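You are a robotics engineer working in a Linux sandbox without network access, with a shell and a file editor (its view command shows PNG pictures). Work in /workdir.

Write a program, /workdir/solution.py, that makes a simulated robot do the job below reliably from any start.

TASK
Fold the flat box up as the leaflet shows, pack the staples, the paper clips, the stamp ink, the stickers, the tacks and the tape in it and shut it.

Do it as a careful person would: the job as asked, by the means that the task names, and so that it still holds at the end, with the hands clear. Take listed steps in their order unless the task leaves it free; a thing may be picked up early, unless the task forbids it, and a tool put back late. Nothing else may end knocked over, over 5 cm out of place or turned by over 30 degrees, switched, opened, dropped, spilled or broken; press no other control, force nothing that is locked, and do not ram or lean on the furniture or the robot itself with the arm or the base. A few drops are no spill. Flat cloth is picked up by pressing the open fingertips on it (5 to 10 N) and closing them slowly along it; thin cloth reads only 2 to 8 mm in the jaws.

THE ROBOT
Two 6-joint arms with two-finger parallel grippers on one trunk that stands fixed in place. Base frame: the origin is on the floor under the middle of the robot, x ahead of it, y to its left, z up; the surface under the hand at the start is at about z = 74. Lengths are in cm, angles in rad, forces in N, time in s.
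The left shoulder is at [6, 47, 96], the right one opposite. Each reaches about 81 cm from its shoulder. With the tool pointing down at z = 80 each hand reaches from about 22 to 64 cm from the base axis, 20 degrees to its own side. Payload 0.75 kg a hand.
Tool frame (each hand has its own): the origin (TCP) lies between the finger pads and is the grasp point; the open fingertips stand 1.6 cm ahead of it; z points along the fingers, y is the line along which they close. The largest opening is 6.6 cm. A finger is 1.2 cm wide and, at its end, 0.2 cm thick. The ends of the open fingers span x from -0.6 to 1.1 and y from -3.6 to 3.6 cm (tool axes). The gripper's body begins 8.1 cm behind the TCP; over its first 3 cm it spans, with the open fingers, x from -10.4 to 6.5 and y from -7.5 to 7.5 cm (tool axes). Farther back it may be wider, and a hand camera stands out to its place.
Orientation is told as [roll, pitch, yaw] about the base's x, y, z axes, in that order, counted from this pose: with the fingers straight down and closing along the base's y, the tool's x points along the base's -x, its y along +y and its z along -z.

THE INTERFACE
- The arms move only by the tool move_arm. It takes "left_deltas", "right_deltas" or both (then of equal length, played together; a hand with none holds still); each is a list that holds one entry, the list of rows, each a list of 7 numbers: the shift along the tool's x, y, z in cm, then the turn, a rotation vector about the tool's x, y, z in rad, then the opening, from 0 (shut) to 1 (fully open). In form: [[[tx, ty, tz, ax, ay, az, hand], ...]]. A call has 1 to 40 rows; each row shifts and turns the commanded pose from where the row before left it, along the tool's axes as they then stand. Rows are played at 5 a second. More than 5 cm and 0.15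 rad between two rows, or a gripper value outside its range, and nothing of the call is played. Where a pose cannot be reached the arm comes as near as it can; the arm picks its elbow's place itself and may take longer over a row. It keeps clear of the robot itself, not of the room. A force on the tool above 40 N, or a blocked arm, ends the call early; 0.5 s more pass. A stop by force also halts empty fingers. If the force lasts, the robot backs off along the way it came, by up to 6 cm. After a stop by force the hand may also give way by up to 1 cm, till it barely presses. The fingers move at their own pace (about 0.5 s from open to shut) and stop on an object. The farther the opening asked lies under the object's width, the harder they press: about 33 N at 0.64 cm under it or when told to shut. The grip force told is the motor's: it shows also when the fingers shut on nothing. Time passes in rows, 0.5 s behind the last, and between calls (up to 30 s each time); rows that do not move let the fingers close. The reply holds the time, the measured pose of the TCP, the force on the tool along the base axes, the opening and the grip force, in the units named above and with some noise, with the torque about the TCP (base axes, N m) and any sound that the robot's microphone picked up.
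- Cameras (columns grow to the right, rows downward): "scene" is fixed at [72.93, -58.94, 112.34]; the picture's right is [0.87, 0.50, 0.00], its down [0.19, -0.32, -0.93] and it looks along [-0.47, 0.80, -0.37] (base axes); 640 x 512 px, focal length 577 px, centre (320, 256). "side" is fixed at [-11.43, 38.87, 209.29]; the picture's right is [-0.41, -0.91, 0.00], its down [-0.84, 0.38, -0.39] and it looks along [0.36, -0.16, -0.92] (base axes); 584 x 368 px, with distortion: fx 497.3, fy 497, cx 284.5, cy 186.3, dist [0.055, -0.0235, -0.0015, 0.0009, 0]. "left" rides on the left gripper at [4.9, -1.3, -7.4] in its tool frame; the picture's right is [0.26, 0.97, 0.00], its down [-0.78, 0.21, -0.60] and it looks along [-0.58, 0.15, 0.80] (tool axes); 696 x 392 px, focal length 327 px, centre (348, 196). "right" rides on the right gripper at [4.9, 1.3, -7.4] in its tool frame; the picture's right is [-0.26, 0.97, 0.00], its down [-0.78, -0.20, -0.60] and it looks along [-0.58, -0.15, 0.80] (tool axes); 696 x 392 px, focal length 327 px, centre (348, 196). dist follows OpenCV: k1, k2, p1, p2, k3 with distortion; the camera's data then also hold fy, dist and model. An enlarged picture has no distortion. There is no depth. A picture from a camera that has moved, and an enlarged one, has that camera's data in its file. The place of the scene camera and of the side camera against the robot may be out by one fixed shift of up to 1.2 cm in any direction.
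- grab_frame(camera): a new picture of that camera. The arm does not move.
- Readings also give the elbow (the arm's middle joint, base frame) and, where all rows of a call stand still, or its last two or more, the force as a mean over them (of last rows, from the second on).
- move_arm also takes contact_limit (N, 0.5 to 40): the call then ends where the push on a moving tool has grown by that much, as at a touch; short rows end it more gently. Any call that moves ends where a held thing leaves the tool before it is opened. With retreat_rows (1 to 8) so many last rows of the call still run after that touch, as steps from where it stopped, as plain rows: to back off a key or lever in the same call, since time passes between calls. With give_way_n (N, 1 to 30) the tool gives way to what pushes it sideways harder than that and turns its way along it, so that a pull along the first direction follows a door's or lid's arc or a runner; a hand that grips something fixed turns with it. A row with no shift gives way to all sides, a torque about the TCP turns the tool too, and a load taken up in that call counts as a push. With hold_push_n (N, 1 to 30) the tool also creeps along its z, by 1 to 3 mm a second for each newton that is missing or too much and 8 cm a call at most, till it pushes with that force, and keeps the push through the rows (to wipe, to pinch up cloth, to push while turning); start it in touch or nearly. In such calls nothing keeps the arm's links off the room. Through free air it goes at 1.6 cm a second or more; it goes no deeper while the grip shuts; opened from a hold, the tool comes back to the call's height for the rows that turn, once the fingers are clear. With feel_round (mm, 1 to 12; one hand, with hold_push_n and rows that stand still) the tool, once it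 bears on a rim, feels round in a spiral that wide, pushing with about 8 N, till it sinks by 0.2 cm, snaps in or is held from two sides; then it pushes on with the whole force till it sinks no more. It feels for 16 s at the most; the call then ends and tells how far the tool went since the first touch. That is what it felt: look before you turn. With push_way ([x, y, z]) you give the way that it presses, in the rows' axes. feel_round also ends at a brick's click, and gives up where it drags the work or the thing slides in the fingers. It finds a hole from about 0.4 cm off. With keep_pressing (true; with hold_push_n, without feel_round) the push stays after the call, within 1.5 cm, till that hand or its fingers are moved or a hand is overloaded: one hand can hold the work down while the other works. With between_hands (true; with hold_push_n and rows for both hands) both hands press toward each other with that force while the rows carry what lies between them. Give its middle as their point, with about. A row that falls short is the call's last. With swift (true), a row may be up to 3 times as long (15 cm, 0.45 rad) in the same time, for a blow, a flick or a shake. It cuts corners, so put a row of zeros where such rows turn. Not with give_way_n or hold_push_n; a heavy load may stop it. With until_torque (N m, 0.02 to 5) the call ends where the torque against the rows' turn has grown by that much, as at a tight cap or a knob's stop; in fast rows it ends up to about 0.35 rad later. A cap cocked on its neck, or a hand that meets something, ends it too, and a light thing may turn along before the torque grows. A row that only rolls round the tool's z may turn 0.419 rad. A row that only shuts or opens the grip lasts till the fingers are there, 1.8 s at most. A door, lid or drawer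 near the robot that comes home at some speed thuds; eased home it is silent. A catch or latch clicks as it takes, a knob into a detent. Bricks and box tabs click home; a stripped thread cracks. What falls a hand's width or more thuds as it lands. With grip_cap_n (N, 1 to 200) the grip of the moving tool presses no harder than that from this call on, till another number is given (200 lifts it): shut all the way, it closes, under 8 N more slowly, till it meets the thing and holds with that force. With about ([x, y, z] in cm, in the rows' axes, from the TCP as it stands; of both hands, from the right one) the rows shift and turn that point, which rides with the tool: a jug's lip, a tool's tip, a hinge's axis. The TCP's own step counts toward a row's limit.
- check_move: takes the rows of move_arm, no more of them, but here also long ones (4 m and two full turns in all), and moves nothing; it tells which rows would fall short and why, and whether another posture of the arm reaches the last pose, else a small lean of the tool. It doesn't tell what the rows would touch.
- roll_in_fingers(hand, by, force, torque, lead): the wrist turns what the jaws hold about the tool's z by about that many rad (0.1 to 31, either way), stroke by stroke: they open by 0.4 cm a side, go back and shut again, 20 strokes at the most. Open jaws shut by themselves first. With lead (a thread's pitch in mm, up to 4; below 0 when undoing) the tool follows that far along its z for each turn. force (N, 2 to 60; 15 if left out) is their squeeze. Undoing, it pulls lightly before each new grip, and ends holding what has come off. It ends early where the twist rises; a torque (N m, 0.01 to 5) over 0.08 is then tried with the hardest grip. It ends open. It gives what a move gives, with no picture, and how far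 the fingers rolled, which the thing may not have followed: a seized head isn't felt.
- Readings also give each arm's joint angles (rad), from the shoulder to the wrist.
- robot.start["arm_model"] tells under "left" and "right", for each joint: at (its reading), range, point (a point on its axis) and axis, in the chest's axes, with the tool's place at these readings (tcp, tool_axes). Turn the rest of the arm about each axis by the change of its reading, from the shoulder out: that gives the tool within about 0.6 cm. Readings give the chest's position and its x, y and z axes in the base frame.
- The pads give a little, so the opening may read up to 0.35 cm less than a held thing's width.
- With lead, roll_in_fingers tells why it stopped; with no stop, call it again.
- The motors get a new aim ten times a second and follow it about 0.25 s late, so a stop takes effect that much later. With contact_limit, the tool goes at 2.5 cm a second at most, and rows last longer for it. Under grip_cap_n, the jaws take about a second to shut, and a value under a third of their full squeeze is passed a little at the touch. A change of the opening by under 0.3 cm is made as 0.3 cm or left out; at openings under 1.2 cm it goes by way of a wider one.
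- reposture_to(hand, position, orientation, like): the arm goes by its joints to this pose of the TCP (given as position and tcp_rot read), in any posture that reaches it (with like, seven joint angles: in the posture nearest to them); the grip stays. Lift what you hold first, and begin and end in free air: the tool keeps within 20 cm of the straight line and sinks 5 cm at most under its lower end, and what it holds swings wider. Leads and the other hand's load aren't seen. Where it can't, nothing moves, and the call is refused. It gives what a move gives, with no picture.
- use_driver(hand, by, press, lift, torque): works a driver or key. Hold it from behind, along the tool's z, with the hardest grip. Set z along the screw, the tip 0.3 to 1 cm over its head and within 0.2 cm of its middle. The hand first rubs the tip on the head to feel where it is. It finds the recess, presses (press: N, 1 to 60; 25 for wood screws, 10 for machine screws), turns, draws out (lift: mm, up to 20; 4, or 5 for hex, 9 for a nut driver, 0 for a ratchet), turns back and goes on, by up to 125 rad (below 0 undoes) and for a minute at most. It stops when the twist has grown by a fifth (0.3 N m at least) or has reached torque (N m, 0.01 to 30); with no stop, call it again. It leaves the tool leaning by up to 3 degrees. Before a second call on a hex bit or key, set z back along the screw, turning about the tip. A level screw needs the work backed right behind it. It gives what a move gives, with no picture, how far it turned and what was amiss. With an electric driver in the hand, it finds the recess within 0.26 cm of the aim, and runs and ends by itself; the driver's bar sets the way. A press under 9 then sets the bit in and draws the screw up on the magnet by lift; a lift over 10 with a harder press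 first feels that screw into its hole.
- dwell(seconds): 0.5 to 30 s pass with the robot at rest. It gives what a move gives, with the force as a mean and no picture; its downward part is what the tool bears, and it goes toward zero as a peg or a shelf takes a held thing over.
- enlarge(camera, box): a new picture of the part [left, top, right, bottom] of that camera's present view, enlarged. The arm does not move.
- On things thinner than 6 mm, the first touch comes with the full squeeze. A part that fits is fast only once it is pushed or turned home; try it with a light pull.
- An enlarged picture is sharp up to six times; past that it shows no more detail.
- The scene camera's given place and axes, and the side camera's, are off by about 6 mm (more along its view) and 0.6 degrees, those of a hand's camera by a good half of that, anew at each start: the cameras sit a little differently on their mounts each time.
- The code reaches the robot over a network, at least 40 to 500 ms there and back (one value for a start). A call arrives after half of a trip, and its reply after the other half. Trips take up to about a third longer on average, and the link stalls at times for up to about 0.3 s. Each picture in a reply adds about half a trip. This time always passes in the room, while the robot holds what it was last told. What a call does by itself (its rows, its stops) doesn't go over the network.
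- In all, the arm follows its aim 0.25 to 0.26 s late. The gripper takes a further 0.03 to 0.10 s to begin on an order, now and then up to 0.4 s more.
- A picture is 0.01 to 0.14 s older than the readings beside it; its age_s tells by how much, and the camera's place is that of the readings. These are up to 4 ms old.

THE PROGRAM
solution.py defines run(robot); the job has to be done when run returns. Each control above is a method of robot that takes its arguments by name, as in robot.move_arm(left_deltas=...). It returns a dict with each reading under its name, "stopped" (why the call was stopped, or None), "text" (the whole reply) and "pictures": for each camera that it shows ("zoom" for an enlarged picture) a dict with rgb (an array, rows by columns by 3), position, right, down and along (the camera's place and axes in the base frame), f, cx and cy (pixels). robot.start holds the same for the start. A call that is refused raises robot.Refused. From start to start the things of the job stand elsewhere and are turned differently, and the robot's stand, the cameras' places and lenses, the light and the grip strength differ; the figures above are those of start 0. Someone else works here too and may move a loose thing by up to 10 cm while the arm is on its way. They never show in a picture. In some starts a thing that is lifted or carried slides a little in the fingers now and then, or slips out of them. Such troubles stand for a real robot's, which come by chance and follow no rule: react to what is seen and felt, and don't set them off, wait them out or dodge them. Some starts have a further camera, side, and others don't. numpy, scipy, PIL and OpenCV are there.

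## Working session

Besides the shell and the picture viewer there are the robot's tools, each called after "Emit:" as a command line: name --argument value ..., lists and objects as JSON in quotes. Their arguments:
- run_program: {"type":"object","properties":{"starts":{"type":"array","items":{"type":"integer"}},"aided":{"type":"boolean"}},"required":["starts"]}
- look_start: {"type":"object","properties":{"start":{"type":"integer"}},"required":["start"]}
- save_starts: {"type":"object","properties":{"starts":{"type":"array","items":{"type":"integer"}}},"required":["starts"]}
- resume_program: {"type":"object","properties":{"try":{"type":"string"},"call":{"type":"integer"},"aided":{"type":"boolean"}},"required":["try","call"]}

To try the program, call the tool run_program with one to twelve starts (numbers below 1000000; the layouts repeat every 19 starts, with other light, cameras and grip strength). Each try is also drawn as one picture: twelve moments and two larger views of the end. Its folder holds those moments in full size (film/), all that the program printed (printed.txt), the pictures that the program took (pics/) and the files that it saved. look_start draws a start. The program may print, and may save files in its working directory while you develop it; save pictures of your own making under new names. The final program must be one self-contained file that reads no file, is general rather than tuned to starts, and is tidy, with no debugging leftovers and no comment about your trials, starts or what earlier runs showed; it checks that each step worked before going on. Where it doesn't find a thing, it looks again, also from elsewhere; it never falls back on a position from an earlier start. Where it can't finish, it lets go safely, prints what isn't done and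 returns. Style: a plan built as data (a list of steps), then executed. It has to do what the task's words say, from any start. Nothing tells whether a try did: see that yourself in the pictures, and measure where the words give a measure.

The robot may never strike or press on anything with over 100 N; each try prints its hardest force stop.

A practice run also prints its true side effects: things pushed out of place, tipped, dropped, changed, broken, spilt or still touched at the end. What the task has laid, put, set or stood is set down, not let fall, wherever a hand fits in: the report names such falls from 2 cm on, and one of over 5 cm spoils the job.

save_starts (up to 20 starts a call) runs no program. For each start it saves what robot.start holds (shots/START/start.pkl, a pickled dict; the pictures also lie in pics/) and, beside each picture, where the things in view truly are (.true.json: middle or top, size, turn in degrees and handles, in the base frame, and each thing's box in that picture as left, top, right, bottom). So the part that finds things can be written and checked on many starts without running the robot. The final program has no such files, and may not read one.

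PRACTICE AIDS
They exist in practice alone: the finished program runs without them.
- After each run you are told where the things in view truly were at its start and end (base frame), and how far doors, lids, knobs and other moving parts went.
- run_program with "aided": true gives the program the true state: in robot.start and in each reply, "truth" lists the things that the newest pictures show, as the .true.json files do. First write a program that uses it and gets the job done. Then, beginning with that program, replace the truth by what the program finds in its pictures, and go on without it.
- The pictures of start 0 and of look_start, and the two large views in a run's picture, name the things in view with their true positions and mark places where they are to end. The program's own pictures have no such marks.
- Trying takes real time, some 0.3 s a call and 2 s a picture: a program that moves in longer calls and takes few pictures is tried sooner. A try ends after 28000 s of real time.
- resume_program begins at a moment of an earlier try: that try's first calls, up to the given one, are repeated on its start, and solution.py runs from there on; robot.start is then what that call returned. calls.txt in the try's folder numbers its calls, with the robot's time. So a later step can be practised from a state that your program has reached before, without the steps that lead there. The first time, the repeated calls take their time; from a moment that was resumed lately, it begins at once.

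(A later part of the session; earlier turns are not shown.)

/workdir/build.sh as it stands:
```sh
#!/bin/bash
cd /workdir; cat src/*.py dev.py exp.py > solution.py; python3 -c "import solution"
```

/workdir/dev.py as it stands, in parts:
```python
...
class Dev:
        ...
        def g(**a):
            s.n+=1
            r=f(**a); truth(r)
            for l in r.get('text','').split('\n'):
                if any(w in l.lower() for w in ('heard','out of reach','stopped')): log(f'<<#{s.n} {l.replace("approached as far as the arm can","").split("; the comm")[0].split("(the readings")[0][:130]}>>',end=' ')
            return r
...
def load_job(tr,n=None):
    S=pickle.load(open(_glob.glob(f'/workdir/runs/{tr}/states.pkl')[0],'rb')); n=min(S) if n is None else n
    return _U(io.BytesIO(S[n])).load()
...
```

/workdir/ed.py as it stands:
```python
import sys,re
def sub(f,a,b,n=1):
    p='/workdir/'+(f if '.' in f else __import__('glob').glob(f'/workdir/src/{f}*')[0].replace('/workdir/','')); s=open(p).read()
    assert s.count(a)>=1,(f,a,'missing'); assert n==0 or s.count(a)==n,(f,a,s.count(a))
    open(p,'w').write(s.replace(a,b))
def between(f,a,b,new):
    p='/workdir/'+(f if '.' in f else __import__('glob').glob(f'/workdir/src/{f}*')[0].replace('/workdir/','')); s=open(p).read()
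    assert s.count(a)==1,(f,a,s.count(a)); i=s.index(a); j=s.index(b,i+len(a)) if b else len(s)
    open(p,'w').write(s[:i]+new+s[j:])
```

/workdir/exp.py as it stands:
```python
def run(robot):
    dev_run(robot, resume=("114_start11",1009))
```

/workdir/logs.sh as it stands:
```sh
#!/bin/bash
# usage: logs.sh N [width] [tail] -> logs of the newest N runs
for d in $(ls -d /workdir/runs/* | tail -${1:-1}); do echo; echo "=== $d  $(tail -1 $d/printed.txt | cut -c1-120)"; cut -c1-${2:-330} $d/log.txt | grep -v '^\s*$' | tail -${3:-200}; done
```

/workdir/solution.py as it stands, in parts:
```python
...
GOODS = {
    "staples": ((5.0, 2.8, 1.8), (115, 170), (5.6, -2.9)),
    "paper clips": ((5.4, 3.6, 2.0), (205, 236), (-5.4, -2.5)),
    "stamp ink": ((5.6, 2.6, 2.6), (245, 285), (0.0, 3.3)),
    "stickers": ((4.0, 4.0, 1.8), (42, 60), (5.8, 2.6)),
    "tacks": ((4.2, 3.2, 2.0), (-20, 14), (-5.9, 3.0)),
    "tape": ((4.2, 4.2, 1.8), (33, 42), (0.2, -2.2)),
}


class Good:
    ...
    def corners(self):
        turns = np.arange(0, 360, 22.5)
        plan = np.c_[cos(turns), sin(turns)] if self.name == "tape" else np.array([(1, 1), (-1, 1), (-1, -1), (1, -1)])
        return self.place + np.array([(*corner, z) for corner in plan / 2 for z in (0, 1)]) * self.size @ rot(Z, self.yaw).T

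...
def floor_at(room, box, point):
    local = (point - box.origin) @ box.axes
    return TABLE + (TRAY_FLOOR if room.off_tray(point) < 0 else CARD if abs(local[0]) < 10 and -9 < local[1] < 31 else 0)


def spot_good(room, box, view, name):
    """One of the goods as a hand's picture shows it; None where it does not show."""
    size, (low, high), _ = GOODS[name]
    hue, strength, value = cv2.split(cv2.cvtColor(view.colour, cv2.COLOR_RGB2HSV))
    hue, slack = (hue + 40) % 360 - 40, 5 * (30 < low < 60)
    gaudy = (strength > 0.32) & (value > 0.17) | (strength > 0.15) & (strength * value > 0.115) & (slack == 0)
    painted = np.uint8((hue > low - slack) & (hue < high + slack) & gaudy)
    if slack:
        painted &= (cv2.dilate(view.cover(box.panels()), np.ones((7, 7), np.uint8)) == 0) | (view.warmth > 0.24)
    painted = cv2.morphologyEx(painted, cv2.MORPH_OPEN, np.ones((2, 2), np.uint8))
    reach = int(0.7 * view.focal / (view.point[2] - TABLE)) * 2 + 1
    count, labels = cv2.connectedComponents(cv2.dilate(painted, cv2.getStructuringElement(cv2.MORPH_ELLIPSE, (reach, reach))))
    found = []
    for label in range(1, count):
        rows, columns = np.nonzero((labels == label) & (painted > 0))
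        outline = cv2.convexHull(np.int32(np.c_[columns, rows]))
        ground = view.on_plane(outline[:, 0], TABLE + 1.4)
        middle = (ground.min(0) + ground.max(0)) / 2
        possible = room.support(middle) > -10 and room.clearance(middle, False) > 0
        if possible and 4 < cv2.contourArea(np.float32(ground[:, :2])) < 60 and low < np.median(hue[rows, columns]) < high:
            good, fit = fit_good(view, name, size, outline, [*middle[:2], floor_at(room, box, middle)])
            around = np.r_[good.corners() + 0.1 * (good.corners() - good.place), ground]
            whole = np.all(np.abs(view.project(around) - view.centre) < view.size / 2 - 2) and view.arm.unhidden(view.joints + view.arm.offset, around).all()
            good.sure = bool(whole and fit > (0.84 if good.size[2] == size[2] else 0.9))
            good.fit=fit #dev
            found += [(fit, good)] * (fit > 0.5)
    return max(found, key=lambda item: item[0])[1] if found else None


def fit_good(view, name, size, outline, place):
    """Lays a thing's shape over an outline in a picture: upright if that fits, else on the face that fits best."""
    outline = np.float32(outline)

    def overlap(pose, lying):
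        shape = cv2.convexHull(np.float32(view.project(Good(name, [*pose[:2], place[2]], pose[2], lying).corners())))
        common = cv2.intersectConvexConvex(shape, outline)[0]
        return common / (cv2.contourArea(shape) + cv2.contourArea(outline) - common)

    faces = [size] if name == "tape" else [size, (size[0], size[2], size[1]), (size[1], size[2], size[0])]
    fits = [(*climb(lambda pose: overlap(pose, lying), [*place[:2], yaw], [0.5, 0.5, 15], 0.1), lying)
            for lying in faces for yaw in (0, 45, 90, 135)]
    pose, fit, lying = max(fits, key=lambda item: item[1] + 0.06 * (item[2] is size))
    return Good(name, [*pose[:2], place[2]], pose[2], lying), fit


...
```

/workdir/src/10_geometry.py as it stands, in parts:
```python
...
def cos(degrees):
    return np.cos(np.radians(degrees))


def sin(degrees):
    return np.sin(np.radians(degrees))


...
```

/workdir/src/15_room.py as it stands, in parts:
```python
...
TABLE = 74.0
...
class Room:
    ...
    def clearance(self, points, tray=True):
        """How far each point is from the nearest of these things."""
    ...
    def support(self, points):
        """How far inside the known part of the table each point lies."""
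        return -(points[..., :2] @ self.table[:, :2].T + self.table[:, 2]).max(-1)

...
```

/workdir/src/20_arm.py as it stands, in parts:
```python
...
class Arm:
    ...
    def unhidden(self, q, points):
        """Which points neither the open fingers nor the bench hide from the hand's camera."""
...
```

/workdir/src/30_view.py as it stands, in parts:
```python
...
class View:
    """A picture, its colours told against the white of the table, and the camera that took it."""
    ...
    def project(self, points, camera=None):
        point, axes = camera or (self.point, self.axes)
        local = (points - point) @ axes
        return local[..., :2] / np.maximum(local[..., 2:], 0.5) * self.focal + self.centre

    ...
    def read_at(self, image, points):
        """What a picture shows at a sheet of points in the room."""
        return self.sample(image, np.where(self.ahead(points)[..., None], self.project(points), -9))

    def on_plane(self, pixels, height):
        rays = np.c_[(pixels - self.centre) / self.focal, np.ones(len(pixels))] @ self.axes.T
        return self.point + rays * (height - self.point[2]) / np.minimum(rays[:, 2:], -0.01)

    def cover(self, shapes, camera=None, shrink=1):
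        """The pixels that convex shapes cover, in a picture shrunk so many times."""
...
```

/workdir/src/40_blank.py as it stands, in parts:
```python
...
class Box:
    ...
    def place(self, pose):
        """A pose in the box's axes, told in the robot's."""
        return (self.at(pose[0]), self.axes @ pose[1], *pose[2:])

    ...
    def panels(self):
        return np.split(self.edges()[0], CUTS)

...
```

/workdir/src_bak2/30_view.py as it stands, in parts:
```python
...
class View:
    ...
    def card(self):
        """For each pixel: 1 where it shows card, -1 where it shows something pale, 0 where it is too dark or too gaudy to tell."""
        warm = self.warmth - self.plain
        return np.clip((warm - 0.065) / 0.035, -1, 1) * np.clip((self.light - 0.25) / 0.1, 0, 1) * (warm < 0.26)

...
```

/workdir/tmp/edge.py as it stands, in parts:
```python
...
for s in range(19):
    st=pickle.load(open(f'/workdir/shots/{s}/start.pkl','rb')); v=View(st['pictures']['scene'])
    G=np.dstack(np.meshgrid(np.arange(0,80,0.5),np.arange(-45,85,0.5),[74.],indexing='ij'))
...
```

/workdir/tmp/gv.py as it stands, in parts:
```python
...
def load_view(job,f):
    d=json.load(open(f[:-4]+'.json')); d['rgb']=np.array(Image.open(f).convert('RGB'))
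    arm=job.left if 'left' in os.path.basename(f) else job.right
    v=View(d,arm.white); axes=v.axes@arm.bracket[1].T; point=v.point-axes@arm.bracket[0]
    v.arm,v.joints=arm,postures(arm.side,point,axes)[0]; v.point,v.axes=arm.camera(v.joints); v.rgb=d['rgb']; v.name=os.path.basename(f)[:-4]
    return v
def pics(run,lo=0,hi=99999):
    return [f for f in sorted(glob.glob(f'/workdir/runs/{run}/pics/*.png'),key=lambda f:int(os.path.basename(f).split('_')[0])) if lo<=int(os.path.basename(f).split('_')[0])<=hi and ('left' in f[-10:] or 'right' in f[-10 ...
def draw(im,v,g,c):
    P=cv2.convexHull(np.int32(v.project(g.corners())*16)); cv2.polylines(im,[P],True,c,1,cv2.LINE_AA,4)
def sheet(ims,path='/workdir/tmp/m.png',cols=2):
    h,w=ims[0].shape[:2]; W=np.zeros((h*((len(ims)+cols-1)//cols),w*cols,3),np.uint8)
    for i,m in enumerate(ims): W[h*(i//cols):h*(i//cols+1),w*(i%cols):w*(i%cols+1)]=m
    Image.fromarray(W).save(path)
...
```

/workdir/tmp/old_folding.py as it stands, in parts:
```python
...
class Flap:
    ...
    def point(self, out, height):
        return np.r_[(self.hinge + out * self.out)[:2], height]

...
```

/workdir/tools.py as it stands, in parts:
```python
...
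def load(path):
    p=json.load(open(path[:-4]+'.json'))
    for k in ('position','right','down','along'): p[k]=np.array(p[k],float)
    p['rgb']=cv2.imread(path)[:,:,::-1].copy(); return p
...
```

```bash
cd /workdir && ./logs.sh 1 400 60; cat tmp/sim_all.txt | cut -c1-330
```

```text
=== /workdir/runs/115_start11  
 @1009 ..
#1013 shut lid/0 38.0,17.1,-4 BW=37(41) LID=20(14) 
   over 5.5,6.6 F=6,3 o=6.6 db=-0.0,-0.7,0 FW=90 WT=81 IW=98 BW=90 LID=61 FLAP=62 RBE=90 LBE=90 
   l[-0.3 -0.  -0.4] 6.2,6.6 F=2,5 o=6.6   
   l[-0.4 -0.1 -0.4] 6.2,6.1 F=1,3 o=6.6  LID=65 
   ready -9.4,12.0 F=3,-2 o=0.0   
   r[-0.2  0.4  0.1] -7.8,9.3 F=-5,1 o=0.0  FLAP=87 
   r[-0.6  0.6 -0. ] -7.2,9.4 F=-6,2 o=0.0  FLAP=96 
   l[-0.4 -0.1 -0.3] 6.2,5.7 F=3,4 o=6.6  LID=70 
   r[-0.7  0.6  0. ] -7.0,8.0 F=-2,1 o=0.0  FLAP=104 
   l[-0.4 -0.2 -0.4] 6.2,5.5 F=4,7 o=6.6   
   r[-0.7  0.5 -0.2] -6.9,7.1 F=-2,2 o=0.0  LID=75 
   l[-0.4 -0.3 -0.5] 6.2,5.1 F=6,10 o=6.6  FLAP=107 
   r[-0.6  0.4 -0.1] -7.3,6.4 F=-1,1 o=0.0  FLAP=99 LID=80 
   l[-0.5 -0.4 -0.3] 6.2,4.4 F=5,5 o=6.6  FLAP=92 BW=87 LID=86 
   l[-0.5 -0.4 -0.2] 6.2,4.4 F=2,-3 o=6.6   
   l[-0.3  0.  -0.4] 5.5,4.3 F=2,5 o=6.6 db=-0.3,-0.8,0  
   l[-0.1  0.3 -0.4] 5.7,3.5 F=-1,4 o=6.6 db=-0.3,-0.8,0 LID=94 FLAP=86 
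   l[ 0.1  0.7 -0.6] 5.6,3.5 F=-0,7 o=6.6 db=-0.3,-0.8,0  
   l[ 0.2  1.1 -0.8] 5.6,3.5 F=-0,10 o=6.6 db=-0.3,-0.8,0  
   home 5.6,3.5 F=-2,10 o=6.6 db=-0.2,-0.8,0  
   off 29.2,5.5 F=-0,1 o=6.6 db=-0.2,-0.8,0 RW=97 LW=97 RS=90 ..
#1058 shut lid/1 37.7,15.4,-4 err=0.1,0.5,-0.1 BW=101(88) LID=79(94) FLAP=60(86) 
   over 5.7,6.1 F=5,3 o=6.6 db=0.1,-0.5,0 FLAP=89 BW=90 
   l[-0.2 -0.1  0. ] 6.3,6.1 F=0,1 o=6.6  FLAP=86 
   l[-0.1 -0.1  0.2] 6.2,5.9 F=-1,-1 o=6.6   
   ready -9.3,12.0 F=-3,1 o=0.0   
   r[-0.2  0.  -0.1] -7.4,9.4 F=-3,1 o=0.0   
   r[-0.2  0.   0. ] -7.0,9.2 F=-2,1 o=0.0   
   l[-0.1 -0.2  0.1] 6.2,5.8 F=1,2 o=6.6   
   r[-0.  -0.1  0.1] -6.8,7.9 F=-1,1 o=0.0   
   l[-0.2 -0.1  0. ] 6.0,5.5 F=2,1 o=6.6   
   r[-0.2 -0.1 -0. ] -7.0,7.0 F=-0,2 o=0.0 db=-0.1,-0.4,0  
   l[-0.1 -0.1  0. ] 6.0,5.0 F=-1,0 o=6.6 db=-0.1,-0.4,0  
   r[-0.3 -0.1 -0.1] -7.4,6.6 F=1,1 o=0.0 db=-0.1,-0.4,0  
   l[ 0.1 -0.1  0.1] 6.1,4.5 F=-1,1 o=6.6 db=-0.1,-0.4,0  
   l[ 0.  -0.1  0.1] 6.1,4.7 F=1,1 o=6.6 db=-0.1,-0.4,0  
   l[ 0.2 -0.2  0.2] 6.2,3.8 F=1,1 o=6.6 db=-0.1,-0.4,0  
   l[-0.  -0.1  0.1] 6.0,3.7 F=1,1 o=6.6 db=-0.1,-0.4,0  
   l[-0.1 -0.  -0.1] 6.0,3.6 F=-1,4 o=6.6 db=-0.1,-0.4,0  
   l[-0.2  0.  -0.3] 6.0,3.5 F=-1,8 o=6.6 db=-0.1,-0.4,0  
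   home 6.0,3.5 F=-1,7 o=6.6 db=-0.1,-0.4,0  
   off 29.1,5.5 F=-0,1 o=6.6 db=-0.1,-0.4,0 LS=90 ..
#1101 shut lid/2 37.8,14.0,-4 err=0.2,0.3,-0.4 BW=87 LID=94(94) FLAP=59(86) 
ALL DONE
t 1978.7
0: done t=1173 cpu=14 
   feel how high the box lies: touches 6 
   raise the left side: [34. 31. -7.] -> [42. 45.  0.] m-4.8 -> 2.9 
   turn in the right back ear: [44. 45.  0.] -> [40. 45.  0.] m0.4 -> 4.0 
   raise the front wall: [40. 45. -0.] -> [35. 24. -1.] m-inf -> 2.2 
   roll the inner wall over the ears: [35. 24. -1.] -> [39. 22.  1.] m-1.8 -> 2.3 
   raise the left lid wing: [39. 23.  1.] -> [ 32.  23. -16.] m0.8 -> 1.5 
   raise the right lid wing: [ 35.  22. -16.] -> [38. 19.  6.] m-0.7 -> 4.0 stapl:l[41 14] paper:r[27 -1] paper:l[30 13] stamp:r[28 -1] stamp:l[35 20] stick:r[28 -1] stick:l[41 19] tacks:r[27 -1] tacks:l[29 19] tape:r[28 -1] tape:l[36 14] 
   stand the back wall up with the lid: [35. 16.  6.] -> [38. 15.  9.] m0.3 -> 3.6
   worst {}
1: done t=1060 cpu=11 
   feel how high the box lies: touches 5 
   raise the left side: [ 37.  34. -13.] -> [43. 35.  1.] m-1.6 -> 3.9 
   raise the front wall: [45. 35.  1.] -> [33. 26.  1.] m-inf -> 1.6 
   roll the inner wall over the ears: [33. 26.  1.] -> [40. 21. -1.] m-3.7 -> 2.7 stapl:l[46 16] paper:l[35 17] stamp:r[29  2] stamp:l[40 23] stick:l[46 22] tacks:r[29  0] tacks:l[34 23] tape:r[29  0] tape:l[40 17]
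   worst {}
2: done t=1162 cpu=16 
   feel how high the box lies: touches 6 
   raise the right side: [ 43.  17. -11.] -> [44. 35. -6.] m-inf -> 3.1 
   raise the left side: [41. 35. -6.] -> [44. 35. -4.] m0.4 -> 3.5 
   raise the front wall: [47. 35. -4.] -> [40. 18. -9.] m-inf -> 4.0 
   crease the top of the front wall: [41. 18. -9.] -> [41. 22. -7.] m0.3 -> 1.7 
   raise the lid flap: [41. 23. -7.] -> [40. 18. -3.] m0.2 -> 4.4 stapl:r[30 -2] stapl:l[45 12] paper:r[30 -3] paper:l[34 13] stamp:r[30 -3] stamp:l[40 19] stick:r[30 -3] stick:l[46 18] tacks:r[30 -2] tacks:l[34 19] tape:r[30 -3] tape:l[40 13]
   worst {}
4: done t=1182 cpu=16 
   feel how high the box lies: touches 6 
   raise the right lid wing: [28. 21. 12.] -> [34. 29.  4.] m-0.4 -> 3.3 
   raise the left side: [31. 29.  4.] -> [ 38.  47. -22.] m-5.2 -> 0.2 
   turn in the left front ear: [ 40.  46. -22.] -> [38. 43.  0.] m0.3 -> 1.4 
   raise the front wall: [37. 43. -0.] -> [35. 24. -1.] m-inf -> 2.2 
   roll the inner wall over the ears: [35. 24. -1.] -> [34. 15. 15.] m-1.8 -> 1.2 
   raise the left lid wing: [34. 16. 15.] -> [ 34.  33. -13.] m-5.2 -> 1.7 
   raise the lid flap: [ 36.  32. -13.] -> [34. 22. -5.] m-7.4 -> 4.0 stapl:r[27 -1] stapl:l[39 16] paper:l[28 17] stamp:r[27 -1] stamp:l[34 23] stick:r[28 -1] stick:l[39 22] tacks:r[27 -1] tacks:l[28 23] tape:r[28 -1] tape:l[33 17] 
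   stand the back wall up with the lid: [33. 20. -5.] -> [37. 21.  2.] m-3.6 -> 1.5
   worst {('raise the left side', 'room'): -0.1, ('turn in the right front ear', 'room'): -0.5, ('pack the paper clips', 'room'): -1.4}
5: done t=1131 cpu=16 
   feel how high the box lies: touches 6 
   raise the left side: [36. 17.  6.] -> [42. 32.  0.] m-3.2 -> 3.4 
   turn in the right back ear: [45. 32.  0.] -> [37. 25. -3.] m0.6 -> 4.3 
   roll the inner wall over the ears: [37. 25. -3.] -> [40. 21.  2.] m-1.2 -> 2.7 stapl:r[27 -1] stapl:l[46 17] paper:r[28 -1] paper:l[34 17] stamp:r[27 -1] stamp:l[40 23] stick:r[28 -1] stick:l[46 22] tacks:r[28 -1] tacks:l[34 22] tape:r[28 -1] tape:l[40 17]
   worst {}
6: done t=1148 cpu=13 
   feel how high the box lies: touches 6 
   raise the left side: [34. 30. 19.] -> [43. 46.  0.] m-3.5 -> 3.7 
   raise the front wall: [45. 46.  0.] -> [34. 25.  6.] m-inf -> 1.7 
   roll the inner wall over the ears: [34. 25.  6.] -> [39. 21.  0.] m-1.2 -> 2.6 
   raise the right lid wing: [42. 22.  0.] -> [38. 19.  5.] m-0.7 -> 4.1 stapl:r[34 -1] stapl:l[42 14] paper:l[31 13] stamp:r[34 -1] stamp:l[36 20] stick:r[34 -1] stick:l[42 19] tacks:r[34 -1] tacks:l[30 19] tape:r[34 -1] tape:l[36 14]
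   worst {('turn in the right back ear', 'room'): -0.8, ('turn in the right front ear', 'room'): -0.8}
7: FAILED turn in the right back ear: there is no room for the hands t=374 cpu=15 
   feel how high the box lies: touches 6 
   raise the right lid wing: [24.  5. 13.] -> [31.  9.  6.] m-2.4 -> 4.4 
   raise the left side: [28.  9.  6.] -> [39. 31. -3.] m-5.2 -> -0.1 
   turn in the right back ear: !! TROUBLE there is no room for the hands !! TROUBLE there is no room for the hands !! TROUBLE there is no room for the hands !! TROUBLE there is no room for the hands
   worst {('raise the right side', 'room'): -2.4, ('raise the right lid wing', 'room'): -2.3, ('raise the left side', 'room'): -0.2}
8: done t=1119 cpu=13 
   feel how high the box lies: touches 4 
   raise the left side: [31. 29. -6.] -> [40. 43.  0.] m-5.2 -> 1.0 
   turn in the right back ear: [42. 43.  0.] -> [36. 43.  0.] m-1.0 -> 4.1 
   raise the front wall: [36. 43. -0.] -> [32. 26.  1.] m-inf -> 1.7 
   roll the inner wall over the ears: [33. 26.  1.] -> [36. 24.  9.] m-3.9 -> 1.7 
   raise the left lid wing: [36. 25.  9.] -> [38. 42. -3.] m-5.0 -> 1.8 
   raise the right lid wing: [41. 42. -3.] -> [36. 33. 10.] m-1.8 -> 4.1 stapl:r[29 10] stapl:l[40 28] paper:r[29 10] paper:l[29 27] stamp:r[29 10] stamp:l[33 33] stick:l[39 34] tacks:l[27 32] tape:l[34 28] 
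   stand the back wall up with the lid: [34. 30. 10.] -> [38. 17.  9.] m-inf -> 3.1
   worst {('stand the back wall up with the lid', 'room'): -0.1}
9: done t=1133 cpu=13 
   feel how high the box lies: touches 6 
   raise the right lid wing: [29. 30. 18.] -> [36. 35.  8.] m-1.0 -> 4.0 
   raise the left side: [33. 35.  8.] -> [40. 35.  0.] m-5.0 -> 0.6 
   turn in the right back ear: [42. 35. -0.] -> [36. 35.  0.] m-1.2 -> 4.1 
   raise the front wall: [36. 35. -0.] -> [31. 25. -3.] m-inf -> 1.6 
   roll the inner wall over the ears: [31. 25. -3.] -> [36. 25. 10.] m-4.5 -> 1.5 
   raise the left lid wing: [35. 26. 10.] -> [ 33.  31. -14.] m-5.0 -> 1.7 stapl:l[40 24] paper:r[28  2] paper:l[29 27] stamp:l[36 31] stick:r[28  2] stick:l[41 29] tacks:l[30 32] tape:r[32  6] tape:l[35 26] 
   stand the back wall up with the lid: [ 35.  28. -14.] -> [37. 20.  7.] m-inf -> 2.3
   worst {}
10: done t=1132 cpu=13 
   feel how high the box lies: touches 5 
   raise the left side: [37. 33.  6.] -> [43. 48.  0.] m-2.3 -> 3.9 
   raise the front wall: [45. 48.  0.] -> [35. 24.  0.] m-inf -> 2.2 
   roll the inner wall over the ears: [35. 24. -0.] -> [40. 20.  2.] m-1.7 -> 2.5 
   raise the right lid wing: [43. 21.  2.] -> [38. 19.  4.] m-0.5 -> 4.3 stapl:r[34 -1] stapl:l[41 14] paper:l[30 13] stamp:r[32 -1] stamp:l[35 20] stick:l[41 19] tacks:r[32 -1] tacks:l[30 19] tape:r[32 -1] tape:l[36 14] 
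   stand the back wall up with the lid: [36. 16.  4.] -> [38. 15. 12.] m0.3 -> 3.6
   worst {('turn in the right back ear', 'room'): -0.7, ('turn in the right front ear', 'room'): -0.7}
12: done t=1138 cpu=14 
   feel how high the box lies: touches 6 
   raise the left side: [ 38.  23. -16.] -> [43. 31. -4.] m0.1 -> 3.7 
   raise the front wall: [45. 31. -4.] -> [ 38.  22. -10.] m-inf -> 2.5 
   roll the inner wall over the ears: [ 38.  22. -10.] -> [41. 21. -4.] m-1.8 -> 2.5 stapl:r[28  0] stapl:l[46 16] paper:r[28  1] paper:l[35 17] stamp:r[28  1] stamp:l[41 23] stick:r[28  1] stick:l[47 22] tacks:r[32  2] tacks:l[35 23] tape:r[28  1] tape:l[41 17]
   worst {}
13: done t=1167 cpu=13 
   feel how high the box lies: touches 5 
   raise the right side: [52. 32. 21.] -> [43. 42.  4.] m-inf -> 3.9 
   raise the left side: [41. 42.  4.] -> [44. 43.  4.] m0.4 -> 4.1 
   raise the front wall: [46. 44.  4.] -> [45. 19.  3.] m-inf -> 2.0 
   crease the top of the front wall: [45. 19.  3.] -> [ 45.  22. -14.] m-inf -> 1.3 
   raise the right lid wing: [ 48.  22. -14.] -> [46. 19.  6.] m-inf -> 4.3 stapl:r[40 -2] stapl:l[49 14] paper:r[40 -1] paper:l[38 13] stamp:r[40 -3] stamp:l[43 20] stick:r[40 -1] stick:l[49 19] tacks:r[40 -2] tacks:l[37 19] tape:r[40 -1] tape:l[44 14]
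   worst {}
14: done t=1129 cpu=13 
   feel how high the box lies: touches 5 
   raise the left side: [ 24.  30. -18.] -> [40. 48. -6.] m-5.3 -> 0.6 
   turn in the right back ear: [42. 48. -6.] -> [36. 48. -6.] m-1.2 -> 4.1 
   raise the front wall: [36. 48. -6.] -> [32. 24.  0.] m-inf -> 1.2 
   roll the inner wall over the ears: [33. 24. -0.] -> [36. 16.  8.] m-4.2 -> 1.1 
   raise the left lid wing: [36. 17.  8.] -> [ 33.  31. -14.] m-5.0 -> 1.6 stapl:r[29  6] stapl:l[40 24] paper:r[29  6] paper:l[29 27] stamp:r[29  7] stamp:l[36 31] stick:l[41 29] tacks:l[30 32] tape:l[35 26] 
   stand the back wall up with the lid: [ 35.  28. -14.] -> [35. 16. 13.] m-inf -> 1.4
   worst {('roll the inner wall over the ears', 'room'): 0, ('stand the back wall up with the lid', 'room'): -0.1, ('shut the lid', 'room'): -2.4}
15: done t=1076 cpu=12 
   feel how high the box lies: touches 6 
   raise the left side: [27. 29. -8.] -> [40. 27.  0.] m-5.2 -> 0.7 
   turn in the right back ear: [42. 27. -0.] -> [35. 26. -4.] m-1.1 -> 4.2 
   roll the inner wall over the ears: [35. 26. -4.] -> [39. 16. -1.] m-2.9 -> 1.6 stapl:r[27 -1] stapl:l[47 11] paper:l[36 12] stamp:r[28 -1] stamp:l[41 18] stick:l[47 17] tacks:r[28 -1] tacks:l[35 18] tape:l[41 12] 
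   stand the back wall up with the lid: [41. 14. -1.] -> [37. 12. 13.] m0.4 -> 3.5
   worst {('stand the back wall up with the lid', 'room'): -0.1, ('shut the lid', 'room'): -0.4}
16: done t=1074 cpu=13 
   feel how high the box lies: touches 6 
   raise the left side: [35. 33. -4.] -> [42. 40.  1.] m-3.9 -> 3.4 
   raise the front wall: [45. 40.  1.] -> [ 34.  25. -13.] m-inf -> 1.4 
   roll the inner wall over the ears: [ 34.  25. -13.] -> [39. 22. -1.] m-4.5 -> 1.6 
   raise the right lid wing: [41. 23. -1.] -> [38. 20.  4.] m-0.8 -> 4.0 stapl:r[23  0] stapl:l[41 15] paper:r[23  1] paper:l[30 14] stamp:r[23  0] stamp:l[35 21] stick:l[41 20] tacks:l[29 20] tape:l[36 15] 
   stand the back wall up with the lid: [35. 17.  4.] -> [38. 18.  2.] m0.1 -> 2.7
   worst {('turn in the right back ear', 'room'): -0.6, ('turn in the right front ear', 'room'): -0.9}
17: done t=1105 cpu=12 
   feel how high the box lies: touches 4 
   raise the left side: [25. 29. -6.] -> [40. 49. -6.] m-5.3 -> 0.8 
   turn in the right back ear: [42. 49. -6.] -> [36. 49. -6.] m-0.9 -> 4.2 
   raise the front wall: [36. 49. -6.] -> [31. 26. -7.] m-inf -> 1.3 
   roll the inner wall over the ears: [31. 26. -7.] -> [34. 16. 13.] m-4.5 -> 1.1 
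   raise the left lid wing: [34. 17. 13.] -> [38. 41. -6.] m-5.2 -> 2.3 
   raise the right lid wing: [40. 41. -6.] -> [36. 32.  5.] m-2.9 -> 3.1 stapl:r[34  8] stapl:l[40 27] paper:l[29 26] stamp:r[34  8] stamp:l[34 33] stick:l[40 32] tacks:l[28 32] tape:l[34 27] 
   stand the back wall up with the lid: [34. 29.  5.] -> [36. 20. 12.] m-inf -> 2.0
   worst {('raise the right side', 'room'): -2.1, ('pack the tacks', 'room'): -1.4, ('shut the lid', 'room'): -1.1}
18: done t=1181 cpu=14 
   feel how high the box lies: touches 6 
   raise the right side: [47. 18. -6.] -> [45. 31.  7.] m-inf -> 2.4 
   raise the left side: [43. 31.  7.] -> [47. 39. -4.] m0.7 -> 3.1 
   turn in the right front ear: !! TROUBLE the left hand cannot work at [59. 26. 79.] [49. 39. -4.] -> [ 45.  37. -10.] m1.3 -> 3.6 
   raise the front wall: [ 45.  37. -10.] -> [47. 14.  2.] m-inf -> 3.8 
   crease the top of the front wall: [47. 14.  2.] -> [ 42.  22. -10.] m-inf -> 1.7 stapl:r[36  2] stapl:l[47 17] paper:r[36  2] paper:l[36 19] stamp:r[36  2] stamp:l[43 24] stick:r[36  2] stick:l[48 22] tacks:r[36  2] tacks:l[37 24] tape:r[36  2] tape:l[42 18]
   worst {}
```

```bash
cd /workdir && python3 - <<'E'
import sys; sys.path[:0]=['/workdir/tmp']
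from gv import *
fs=pics('115_start11',0); print([os.path.basename(f) for f in fs])
ims=[np.array(Image.open(f).convert('RGB')) for f in fs[-4:]]
sheet(ims)
E
```

```text
['1083_left.png', '1085_left.png', '1087_left.png', '1131_left.png', '1133_left.png', '1175_left.png', '1177_left.png']
```

View /workdir/tmp/m.png

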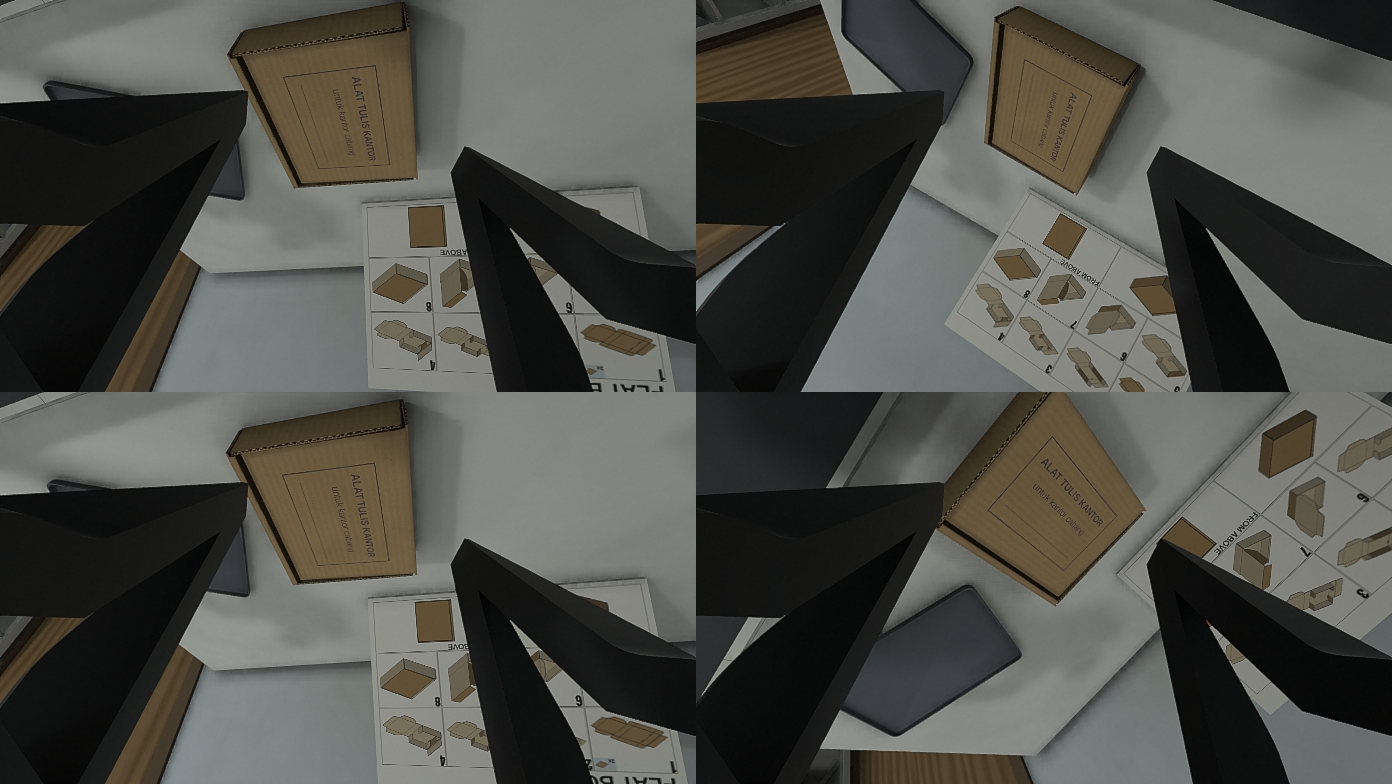

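```bash
cd /workdir && cat > tmp/tp.py <<'E'
import sys; sys.path[:0]=['/workdir/tmp']
from gv import *
job=load_job('114_start11',977)[0]; ims=[]
for f in pics('114_start11',935,1037):
    v=load_view(job,f); g=spot_good(job.room,job.box,v,'tape'); im=v.rgb.copy()
    if g: draw(im,v,g,(255,0,0))
    print(v.name,np.round(v.point),g and (np.round(g.place,1),round(g.fit,2),g.sure))
    cv2.putText(im,v.name,(5,20),0,0.7,(0,255,0),2); ims.append(cv2.resize(im,(464,261)))
sheet(ims[:15],cols=3)
E
python3 tmp/tp.py
```

```text
939_right [ 39. -15.  88.] (array([47.8, -9.7, 74.4]), 0.9, True)
959_left [32. -1. 96.] None
962_right [ 44. -14.  96.] None
965_left [ 41.  16. 102.] None
968_right [42.  1. 97.] (array([30.1,  0.4, 74. ]), 0.96, True)
973_left [24. -1. 89.] (array([30.6,  0.5, 74. ]), 0.94, True)
992_left [41. 14. 97.] None
995_right [ 44. -14.  96.] None
999_left [ 41.  16. 108.] None
1002_right [42.  1. 97.] None
1004_right [ 57. -16.  96.] None
1006_right [ 32. -12. 108.] None
1008_right [ 44. -26. 108.] None
1010_right [ 34.   7. 100.] None
1013_left [ 26.  14. 108.] (array([38.1, 15.7, 74.3]), 0.72, False)
1015_left [ 30.  13. 101.] None
1017_left [ 40.  34. 109.] (array([37.9, 15. , 74.3]), 0.93, False)
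1019_left [ 34.  13. 108.] None
1022_right [ 43. -14.  96.] None
1025_left [ 41.  16. 102.] None
1028_right [42.  2. 97.] None
1030_right [ 57. -16.  96.] None
1032_right [ 33. -12. 108.] None
1034_right [ 45. -27. 108.] None
1036_right [ 34.   7. 100.] None
```

View /workdir/tmp/m.png

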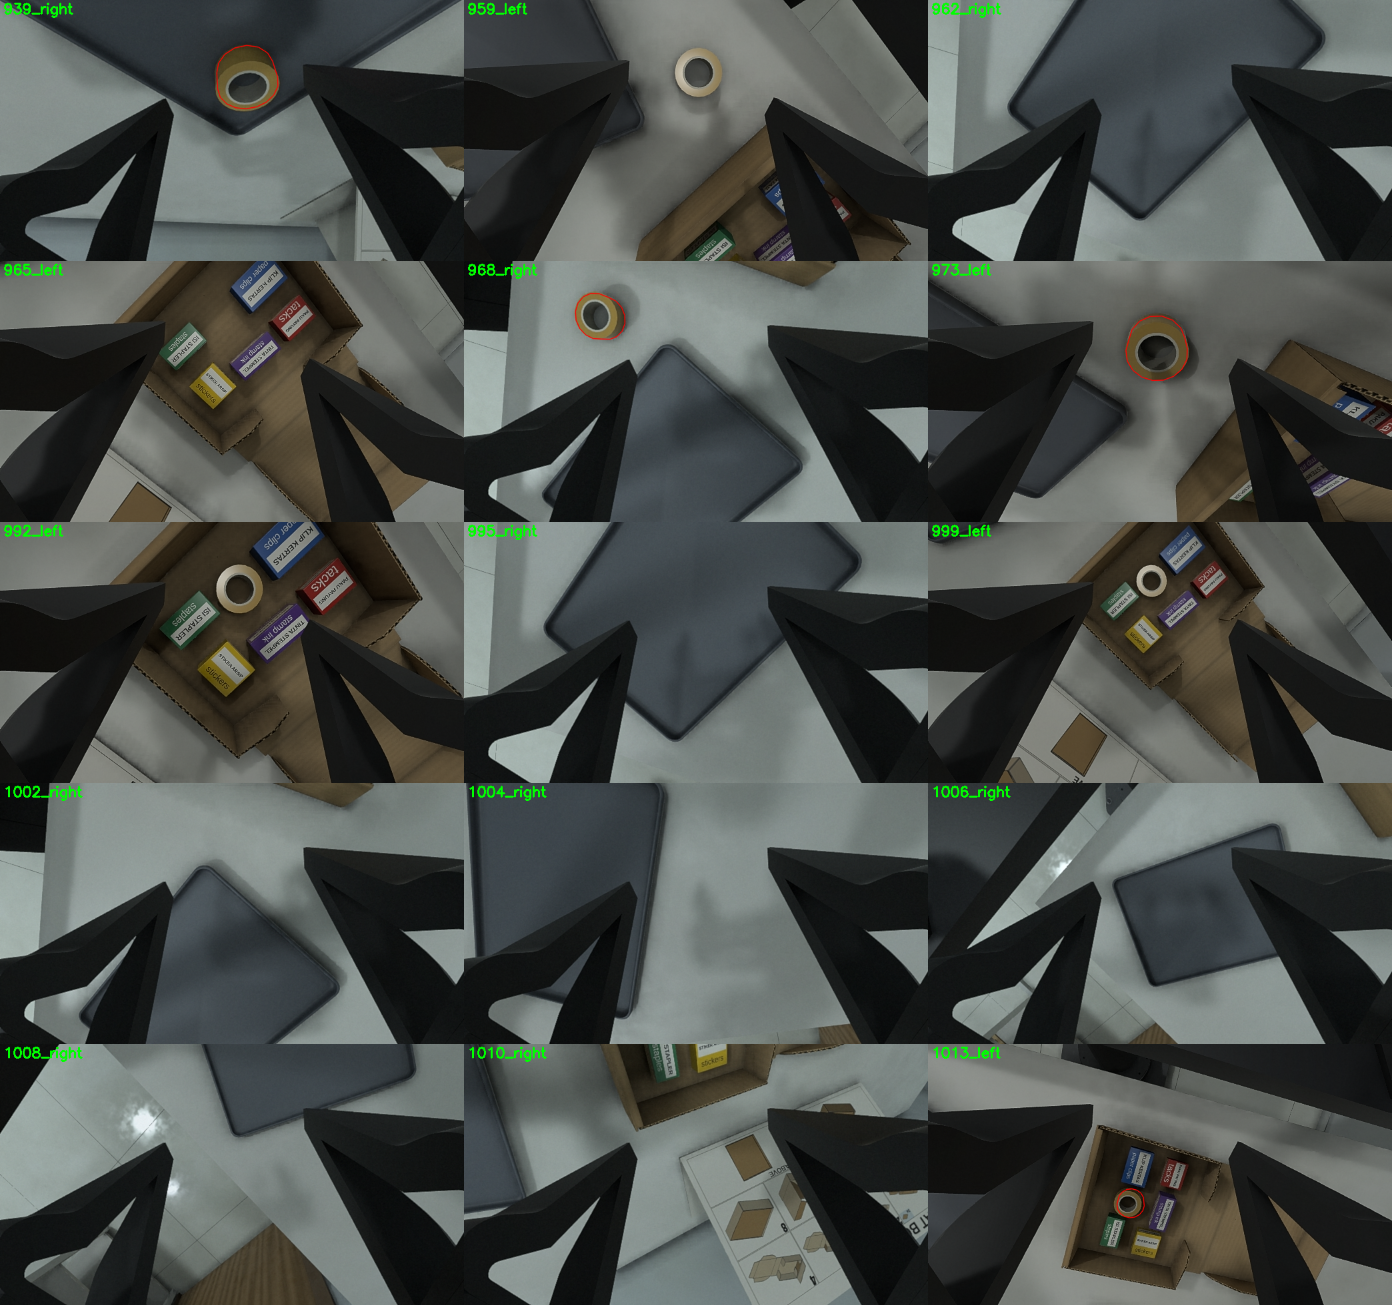

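```bash
cd /workdir && cat > tmp/tp2.py <<'E'
import sys; sys.path[:0]=['/workdir/tmp']
from gv import *
job=load_job('114_start11',977)[0]
P={'959':(30.3,0.4,75.8),'973':(30.3,0.4,75.8),'992':(38,14.9,76.1),'999':(38,14.9,76.1),'1013':(38,14.9,76.1),'1015':(38,14.9,76.1),'1017':(38,14.9,76.1),'1019':(38,14.9,76.1),'1025':(38,14.9,76.1),'939':(47.9,-9.7,76.2)}
for f in pics('114_start11',935,1037):
    k=os.path.basename(f).split('_')[0]
    if k not in P: continue
    v=load_view(job,f); H=cv2.cvtColor(v.colour,cv2.COLOR_RGB2HSV)
    a=np.arange(0,360,30); pts=(np.array(P[k])+1.7*np.c_[cos(a),sin(a),0*a])[None]
    s=v.read_at(H,pts)[0]; w=v.read_at(v.warmth,pts)[0]
    m=v.cover(job.box.panels())>0; card=H[m&(v.card>0.5)]
    print(k,'hue',np.percentile(s[:,0],[20,50,80]),'sat',np.percentile(s[:,1],[20,50,80]),'val',np.percentile(s[:,2],[20,50,80]),'warm',np.median(w).round(2),'| card',len(card) and (np.median(card,0),np.percentile(card[:,2],[95,99.5])))
E
python3 tmp/tp2.py
```

```text
939 hue [39.21 39.47 39.64] sat [0.51 0.54 0.55] val [0.74 0.83 0.85] warm 0.23 | card (array([33.99,  0.4 ,  0.57], dtype=float32), array([0.68, 0.71]))
959 hue [29.97 34.54 36.73] sat [0.15 0.25 0.32] val [1.2  1.29 1.47] warm 0.09 | card (array([33.42,  0.4 ,  0.58], dtype=float32), array([0.7 , 0.78]))
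973 hue [38.89 39.3  39.68] sat [0.45 0.54 0.57] val [0.75 0.77 0.78] warm 0.24 | card (array([33.56,  0.41,  0.56], dtype=float32), array([0.78, 0.85]))
992 hue [28.54 34.59 36.33] sat [0.1  0.15 0.32] val [1.07 1.13 1.35] warm 0.06 | card (array([33.42,  0.38,  0.53], dtype=float32), array([0.79, 1.11]))
999 hue [25.91 29.75 32.76] sat [0.11 0.12 0.15] val [1.15 1.34 1.43] warm 0.04 | card (array([33.46,  0.37,  0.57], dtype=float32), array([0.8, 1.1]))
1013 hue [38.09 38.71 38.91] sat [0.31 0.49 0.51] val [0.77 0.83 0.85] warm 0.21 | card (array([33.48,  0.37,  0.62], dtype=float32), array([0.85, 0.92]))
1015 hue [38.5  39.   39.45] sat [0.23 0.48 0.55] val [0.7  0.72 0.77] warm 0.2 | card (array([33.5 ,  0.37,  0.63], dtype=float32), array([0.81, 0.87]))
1017 hue [38.62 38.91 39.25] sat [0.45 0.55 0.57] val [0.92 0.93 0.95] warm 0.24 | card (array([33.55,  0.37,  0.68], dtype=float32), array([0.81, 0.94]))
1019 hue [38.04 38.33 38.87] sat [0.32 0.49 0.5 ] val [0.85 0.95 1.02] warm 0.21 | card (array([33.24,  0.38,  0.55], dtype=float32), array([0.87, 1.15]))
1025 hue [29.29 31.48 31.76] sat [0.13 0.14 0.16] val [1.2  1.33 1.38] warm 0.05 | card (array([33.41,  0.37,  0.57], dtype=float32), array([0.82, 1.14]))
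```

```bash
cd /workdir && cat > e_.py <<'E'
from ed import *
between('70','def spot_good(','def fit_good(','''def paint_of(box, view, name):
    """The pixels that have the colour of one of the goods, washed out by glare or not; and the hues of the strong ones."""
    low, high = GOODS[name][1]
    hue, strength, value = cv2.split(cv2.cvtColor(view.colour, cv2.COLOR_RGB2HSV))
    hue, strong = (hue + 40) % 360 - 40, (strength > 0.32) & (value > 0.17)
    if name in LIKE_CARD:
        card = cv2.dilate(view.cover(box.panels()), np.ones((7, 7), np.uint8)) > 0
        if np.any(card & strong):
            strong &= ~card | (strength > np.median(strength[card & strong]) + 0.09) & (value > 0.5)
        painted = strong & (hue > low - 5) & (hue < high + 5) | (value > 1.0) & (strength > 0.08) & (hue > low - 15) & (hue < high + 5)
    else:
        painted = (hue > low) & (hue < high) & (strong | (strength > 0.15) & (strength * value > 0.115))
    return cv2.morphologyEx(np.uint8(painted), cv2.MORPH_OPEN, np.ones((2, 2), np.uint8)), np.where(strong, hue, np.nan)


def spot_good(room, box, view, name):
    """One of the goods as a hand's picture shows it; None where it does not show."""
    size, (low, high), _ = GOODS[name]
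    painted, hue = paint_of(box, view, name)
    reach = int(0.7 * view.focal / (view.point[2] - TABLE)) * 2 + 1
    count, labels = cv2.connectedComponents(cv2.dilate(painted, cv2.getStructuringElement(cv2.MORPH_ELLIPSE, (reach, reach))))
    found = []
    for label in range(1, count):
        rows, columns = np.nonzero((labels == label) & (painted > 0))
        outline, hues = cv2.convexHull(np.int32(np.c_[columns, rows])), hue[rows, columns]
        ground, hues = view.on_plane(outline[:, 0], TABLE + 1.4), hues[~np.isnan(hues)]
        middle = (ground.min(0) + ground.max(0)) / 2
        possible = room.support(middle) > -10 and room.clearance(middle, False) > 0
        if possible and 4 < cv2.contourArea(np.float32(ground[:, :2])) < 60 and (len(hues) < 0.3 * len(rows) or low < np.median(hues) < high):
            good, fit = fit_good(view, name, size, outline, [*middle[:2], floor_at(room, box, middle)])
            centre = good.place + np.array([[(x, y, size[2]) for x, y in product((-0.6, 0, 0.6), repeat=2)]])
            if fit > 0.5 and (name not in LIKE_CARD or (name == "tape") == (view.read_at(painted, centre).mean() < 0.2)):
                around = np.r_[good.corners() + 0.1 * (good.corners() - good.place), ground]
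                whole = np.all(np.abs(view.project(around) - view.centre) < view.size / 2 - 2) and view.arm.unhidden(view.joints + view.arm.offset, around).all()
                good.sure = bool(whole and fit > (0.84 if good.size[2] == size[2] else 0.9))
                good.fit=fit #dev
                found.append((fit, good))
    return max(found, key=lambda item: item[0])[1] if found else None


''')
sub('70','''    "tape": ((4.2, 4.2, 1.8), (33, 42), (0.2, -2.2)),
}
''','''    "tape": ((4.2, 4.2, 1.8), (33, 42), (0.2, -2.2)),
}
LIKE_CARD = ("stickers", "tape")
''')
E
python3 e_.py && ./build.sh && cat > tmp/tp.py <<'E'
import sys; sys.path[:0]=['/workdir/tmp']
from gv import *
job=load_job('114_start11',977)[0]
for f in pics('114_start11',660,1040):
    v=load_view(job,f); s=''
    for n in GOODS:
        g=spot_good(job.room,job.box,v,n)
        if g and (n in LIKE_CARD or len(sys.argv)>1): s+=f" {n[:5]} {g.place[0]:.1f},{g.place[1]:.1f} {g.fit:.2f}{'S'*g.sure}"
    print(v.name,s,end=' | ')
E
python3 tmp/tp.py
```

```text
663_left  tape 48.2,-11.2 0.58 | 666_left  | 668_left  | 671_right  stick 44.4,-17.1 0.90S tape 47.9,-9.6 0.94 | 674_left  | 677_right  tape 48.1,-10.4 0.94S | 679_right  tape 47.4,-9.7 0.94S | 681_right  stick 44.7,-17.1 0.91S tape 48.0,-10.2 0.57 | 687_right  stick 44.1,-18.5 0.55 | 706_left  | 710_left  | 728_left  | 730_left  | 732_left  | 738_right  stick 44.7,-16.8 0.86 | 741_right  stick 44.4,-17.1 0.90S tape 47.8,-9.8 0.96 | 743_right  stick 44.4,-17.0 0.86 tape 47.9,-9.8 0.97 | 748_right  | 765_left  | 771_left  | 789_left  | 791_left  | 793_left  stick 44.5,-17.4 0.96 tape 47.8,-10.4 0.74 | 798_right  stick 45.0,-17.3 0.89S | 814_left  | 820_left  | 839_left  | 841_left  | 843_left  | 850_right  stick 44.5,-17.0 0.90S tape 48.1,-9.6 0.90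 | 870_left  | 874_left  stick 31.1,-1.0 0.94S tape 48.8,-9.9 0.72 | 894_left  stick 44.0,19.5 0.90S | 896_left  stick 44.4,19.2 0.93 | 898_left  stick 44.5,19.3 0.93S tape 47.8,-10.4 0.70 | 904_left  tape 48.4,-10.1 0.92S | 911_left  tape 48.5,-10.1 0.92S | 930_left  stick 44.6,19.5 0.90S | 932_left  stick 44.5,19.2 0.93 | 934_left  stick 44.9,19.8 0.89S | 939_right  tape 47.8,-9.7 0.90S | 959_left  tape 30.3,0.4 0.94S | 962_right  | 965_left  stick 44.3,19.6 0.92S | 968_right  tape 30.1,0.4 0.96S | 973_left  tape 30.6,0.5 0.94S | 992_left  stick 44.3,19.8 0.97S tape 37.8,15.3 0.95S | 995_right  | 999_left  stick 44.2,19.6 0.92S tape 37.8,15.3 0.98S | 1002_right  | 1004_right  | 1006_right  | 1008_right  | 1010_right  stick 45.3,19.7 0.66 | 1013_left  stick 44.9,19.8 0.88S tape 38.2,15.4 0.89S | 1015_left  stick 45.0,20.0 0.88S tape 38.2,15.4 0.93S | 1017_left  tape 37.8,14.7 0.84 | 1019_left  stick 44.6,19.6 0.95S tape 38.3,15.2 0.92S | 1022_right  | 1025_left  stick 44.2,19.7 0.94S tape 37.8,15.2 0.98S | 1028_right  | 1030_right  | 1032_right  | 1034_right  | 1036_right  stick 46.1,19.8 0.63 | 1039_left  stick 44.8,19.8 0.88S tape 38.3,15.3 0.90S | 
```

```bash
cd /workdir && python3 - <<'E'
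import sys; sys.path[:0]=['/workdir/tmp']
from gv import *
import pickle
out=[]
for s in range(19):
    d=pickle.load(open(f'shots/{s}/start.pkl','rb')); P=d['pictures']
    print(s,list(P),end='; ')
ims=[]
for s in (3,4,7,14,17,15,9,8):
    P=pickle.load(open(f'shots/{s}/start.pkl','rb'))['pictures']
    xs,ys=np.meshgrid(np.arange(90,-15,-0.4),np.arange(110,-64,-0.5),indexing='ij')
    G=np.dstack([xs,ys,0*xs+74]); im=None
    for c in ('side','scene'):
        if c in P:
            v=View(P[c]); im=v.read_at(np.array(P[c]['rgb']),G); break
    for y in (0,47,70): im[:,int((110-y)/0.5)]=(255,0,0)
    for x in (18.4,49): im[int((90-x)/0.4)]=(0,255,0)
    cv2.putText(im,f'{s} {c}',(5,20),0,0.7,(0,255,0),2); ims.append(im)
sheet(ims,cols=4)
E
```

```text
0 ['scene', 'right', 'left', 'side']; 1 ['scene', 'right', 'left', 'side']; 2 ['scene', 'right', 'left', 'side']; 3 ['scene', 'right', 'left', 'side']; 4 ['scene', 'right', 'left', 'side']; 5 ['scene', 'right', 'left', 'side']; 6 ['scene', 'right', 'left', 'side']; 7 ['scene', 'right', 'left', 'side']; 8 ['scene', 'right', 'left', 'side']; 9 ['scene', 'right', 'left', 'side']; 10 ['scene', 'right', 'left', 'side']; 11 ['scene', 'right', 'left', 'side']; 12 ['scene', 'right', 'left', 'side']; 13 ['scene', 'right', 'left', 'side']; 14 ['scene', 'right', 'left', 'side']; 15 ['scene', 'right', 'left', 'side']; 16 ['scene', 'right', 'left', 'side']; 17 ['scene', 'right', 'left', 'side']; 18 ['scene', 'right', 'left', 'side']; 
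```

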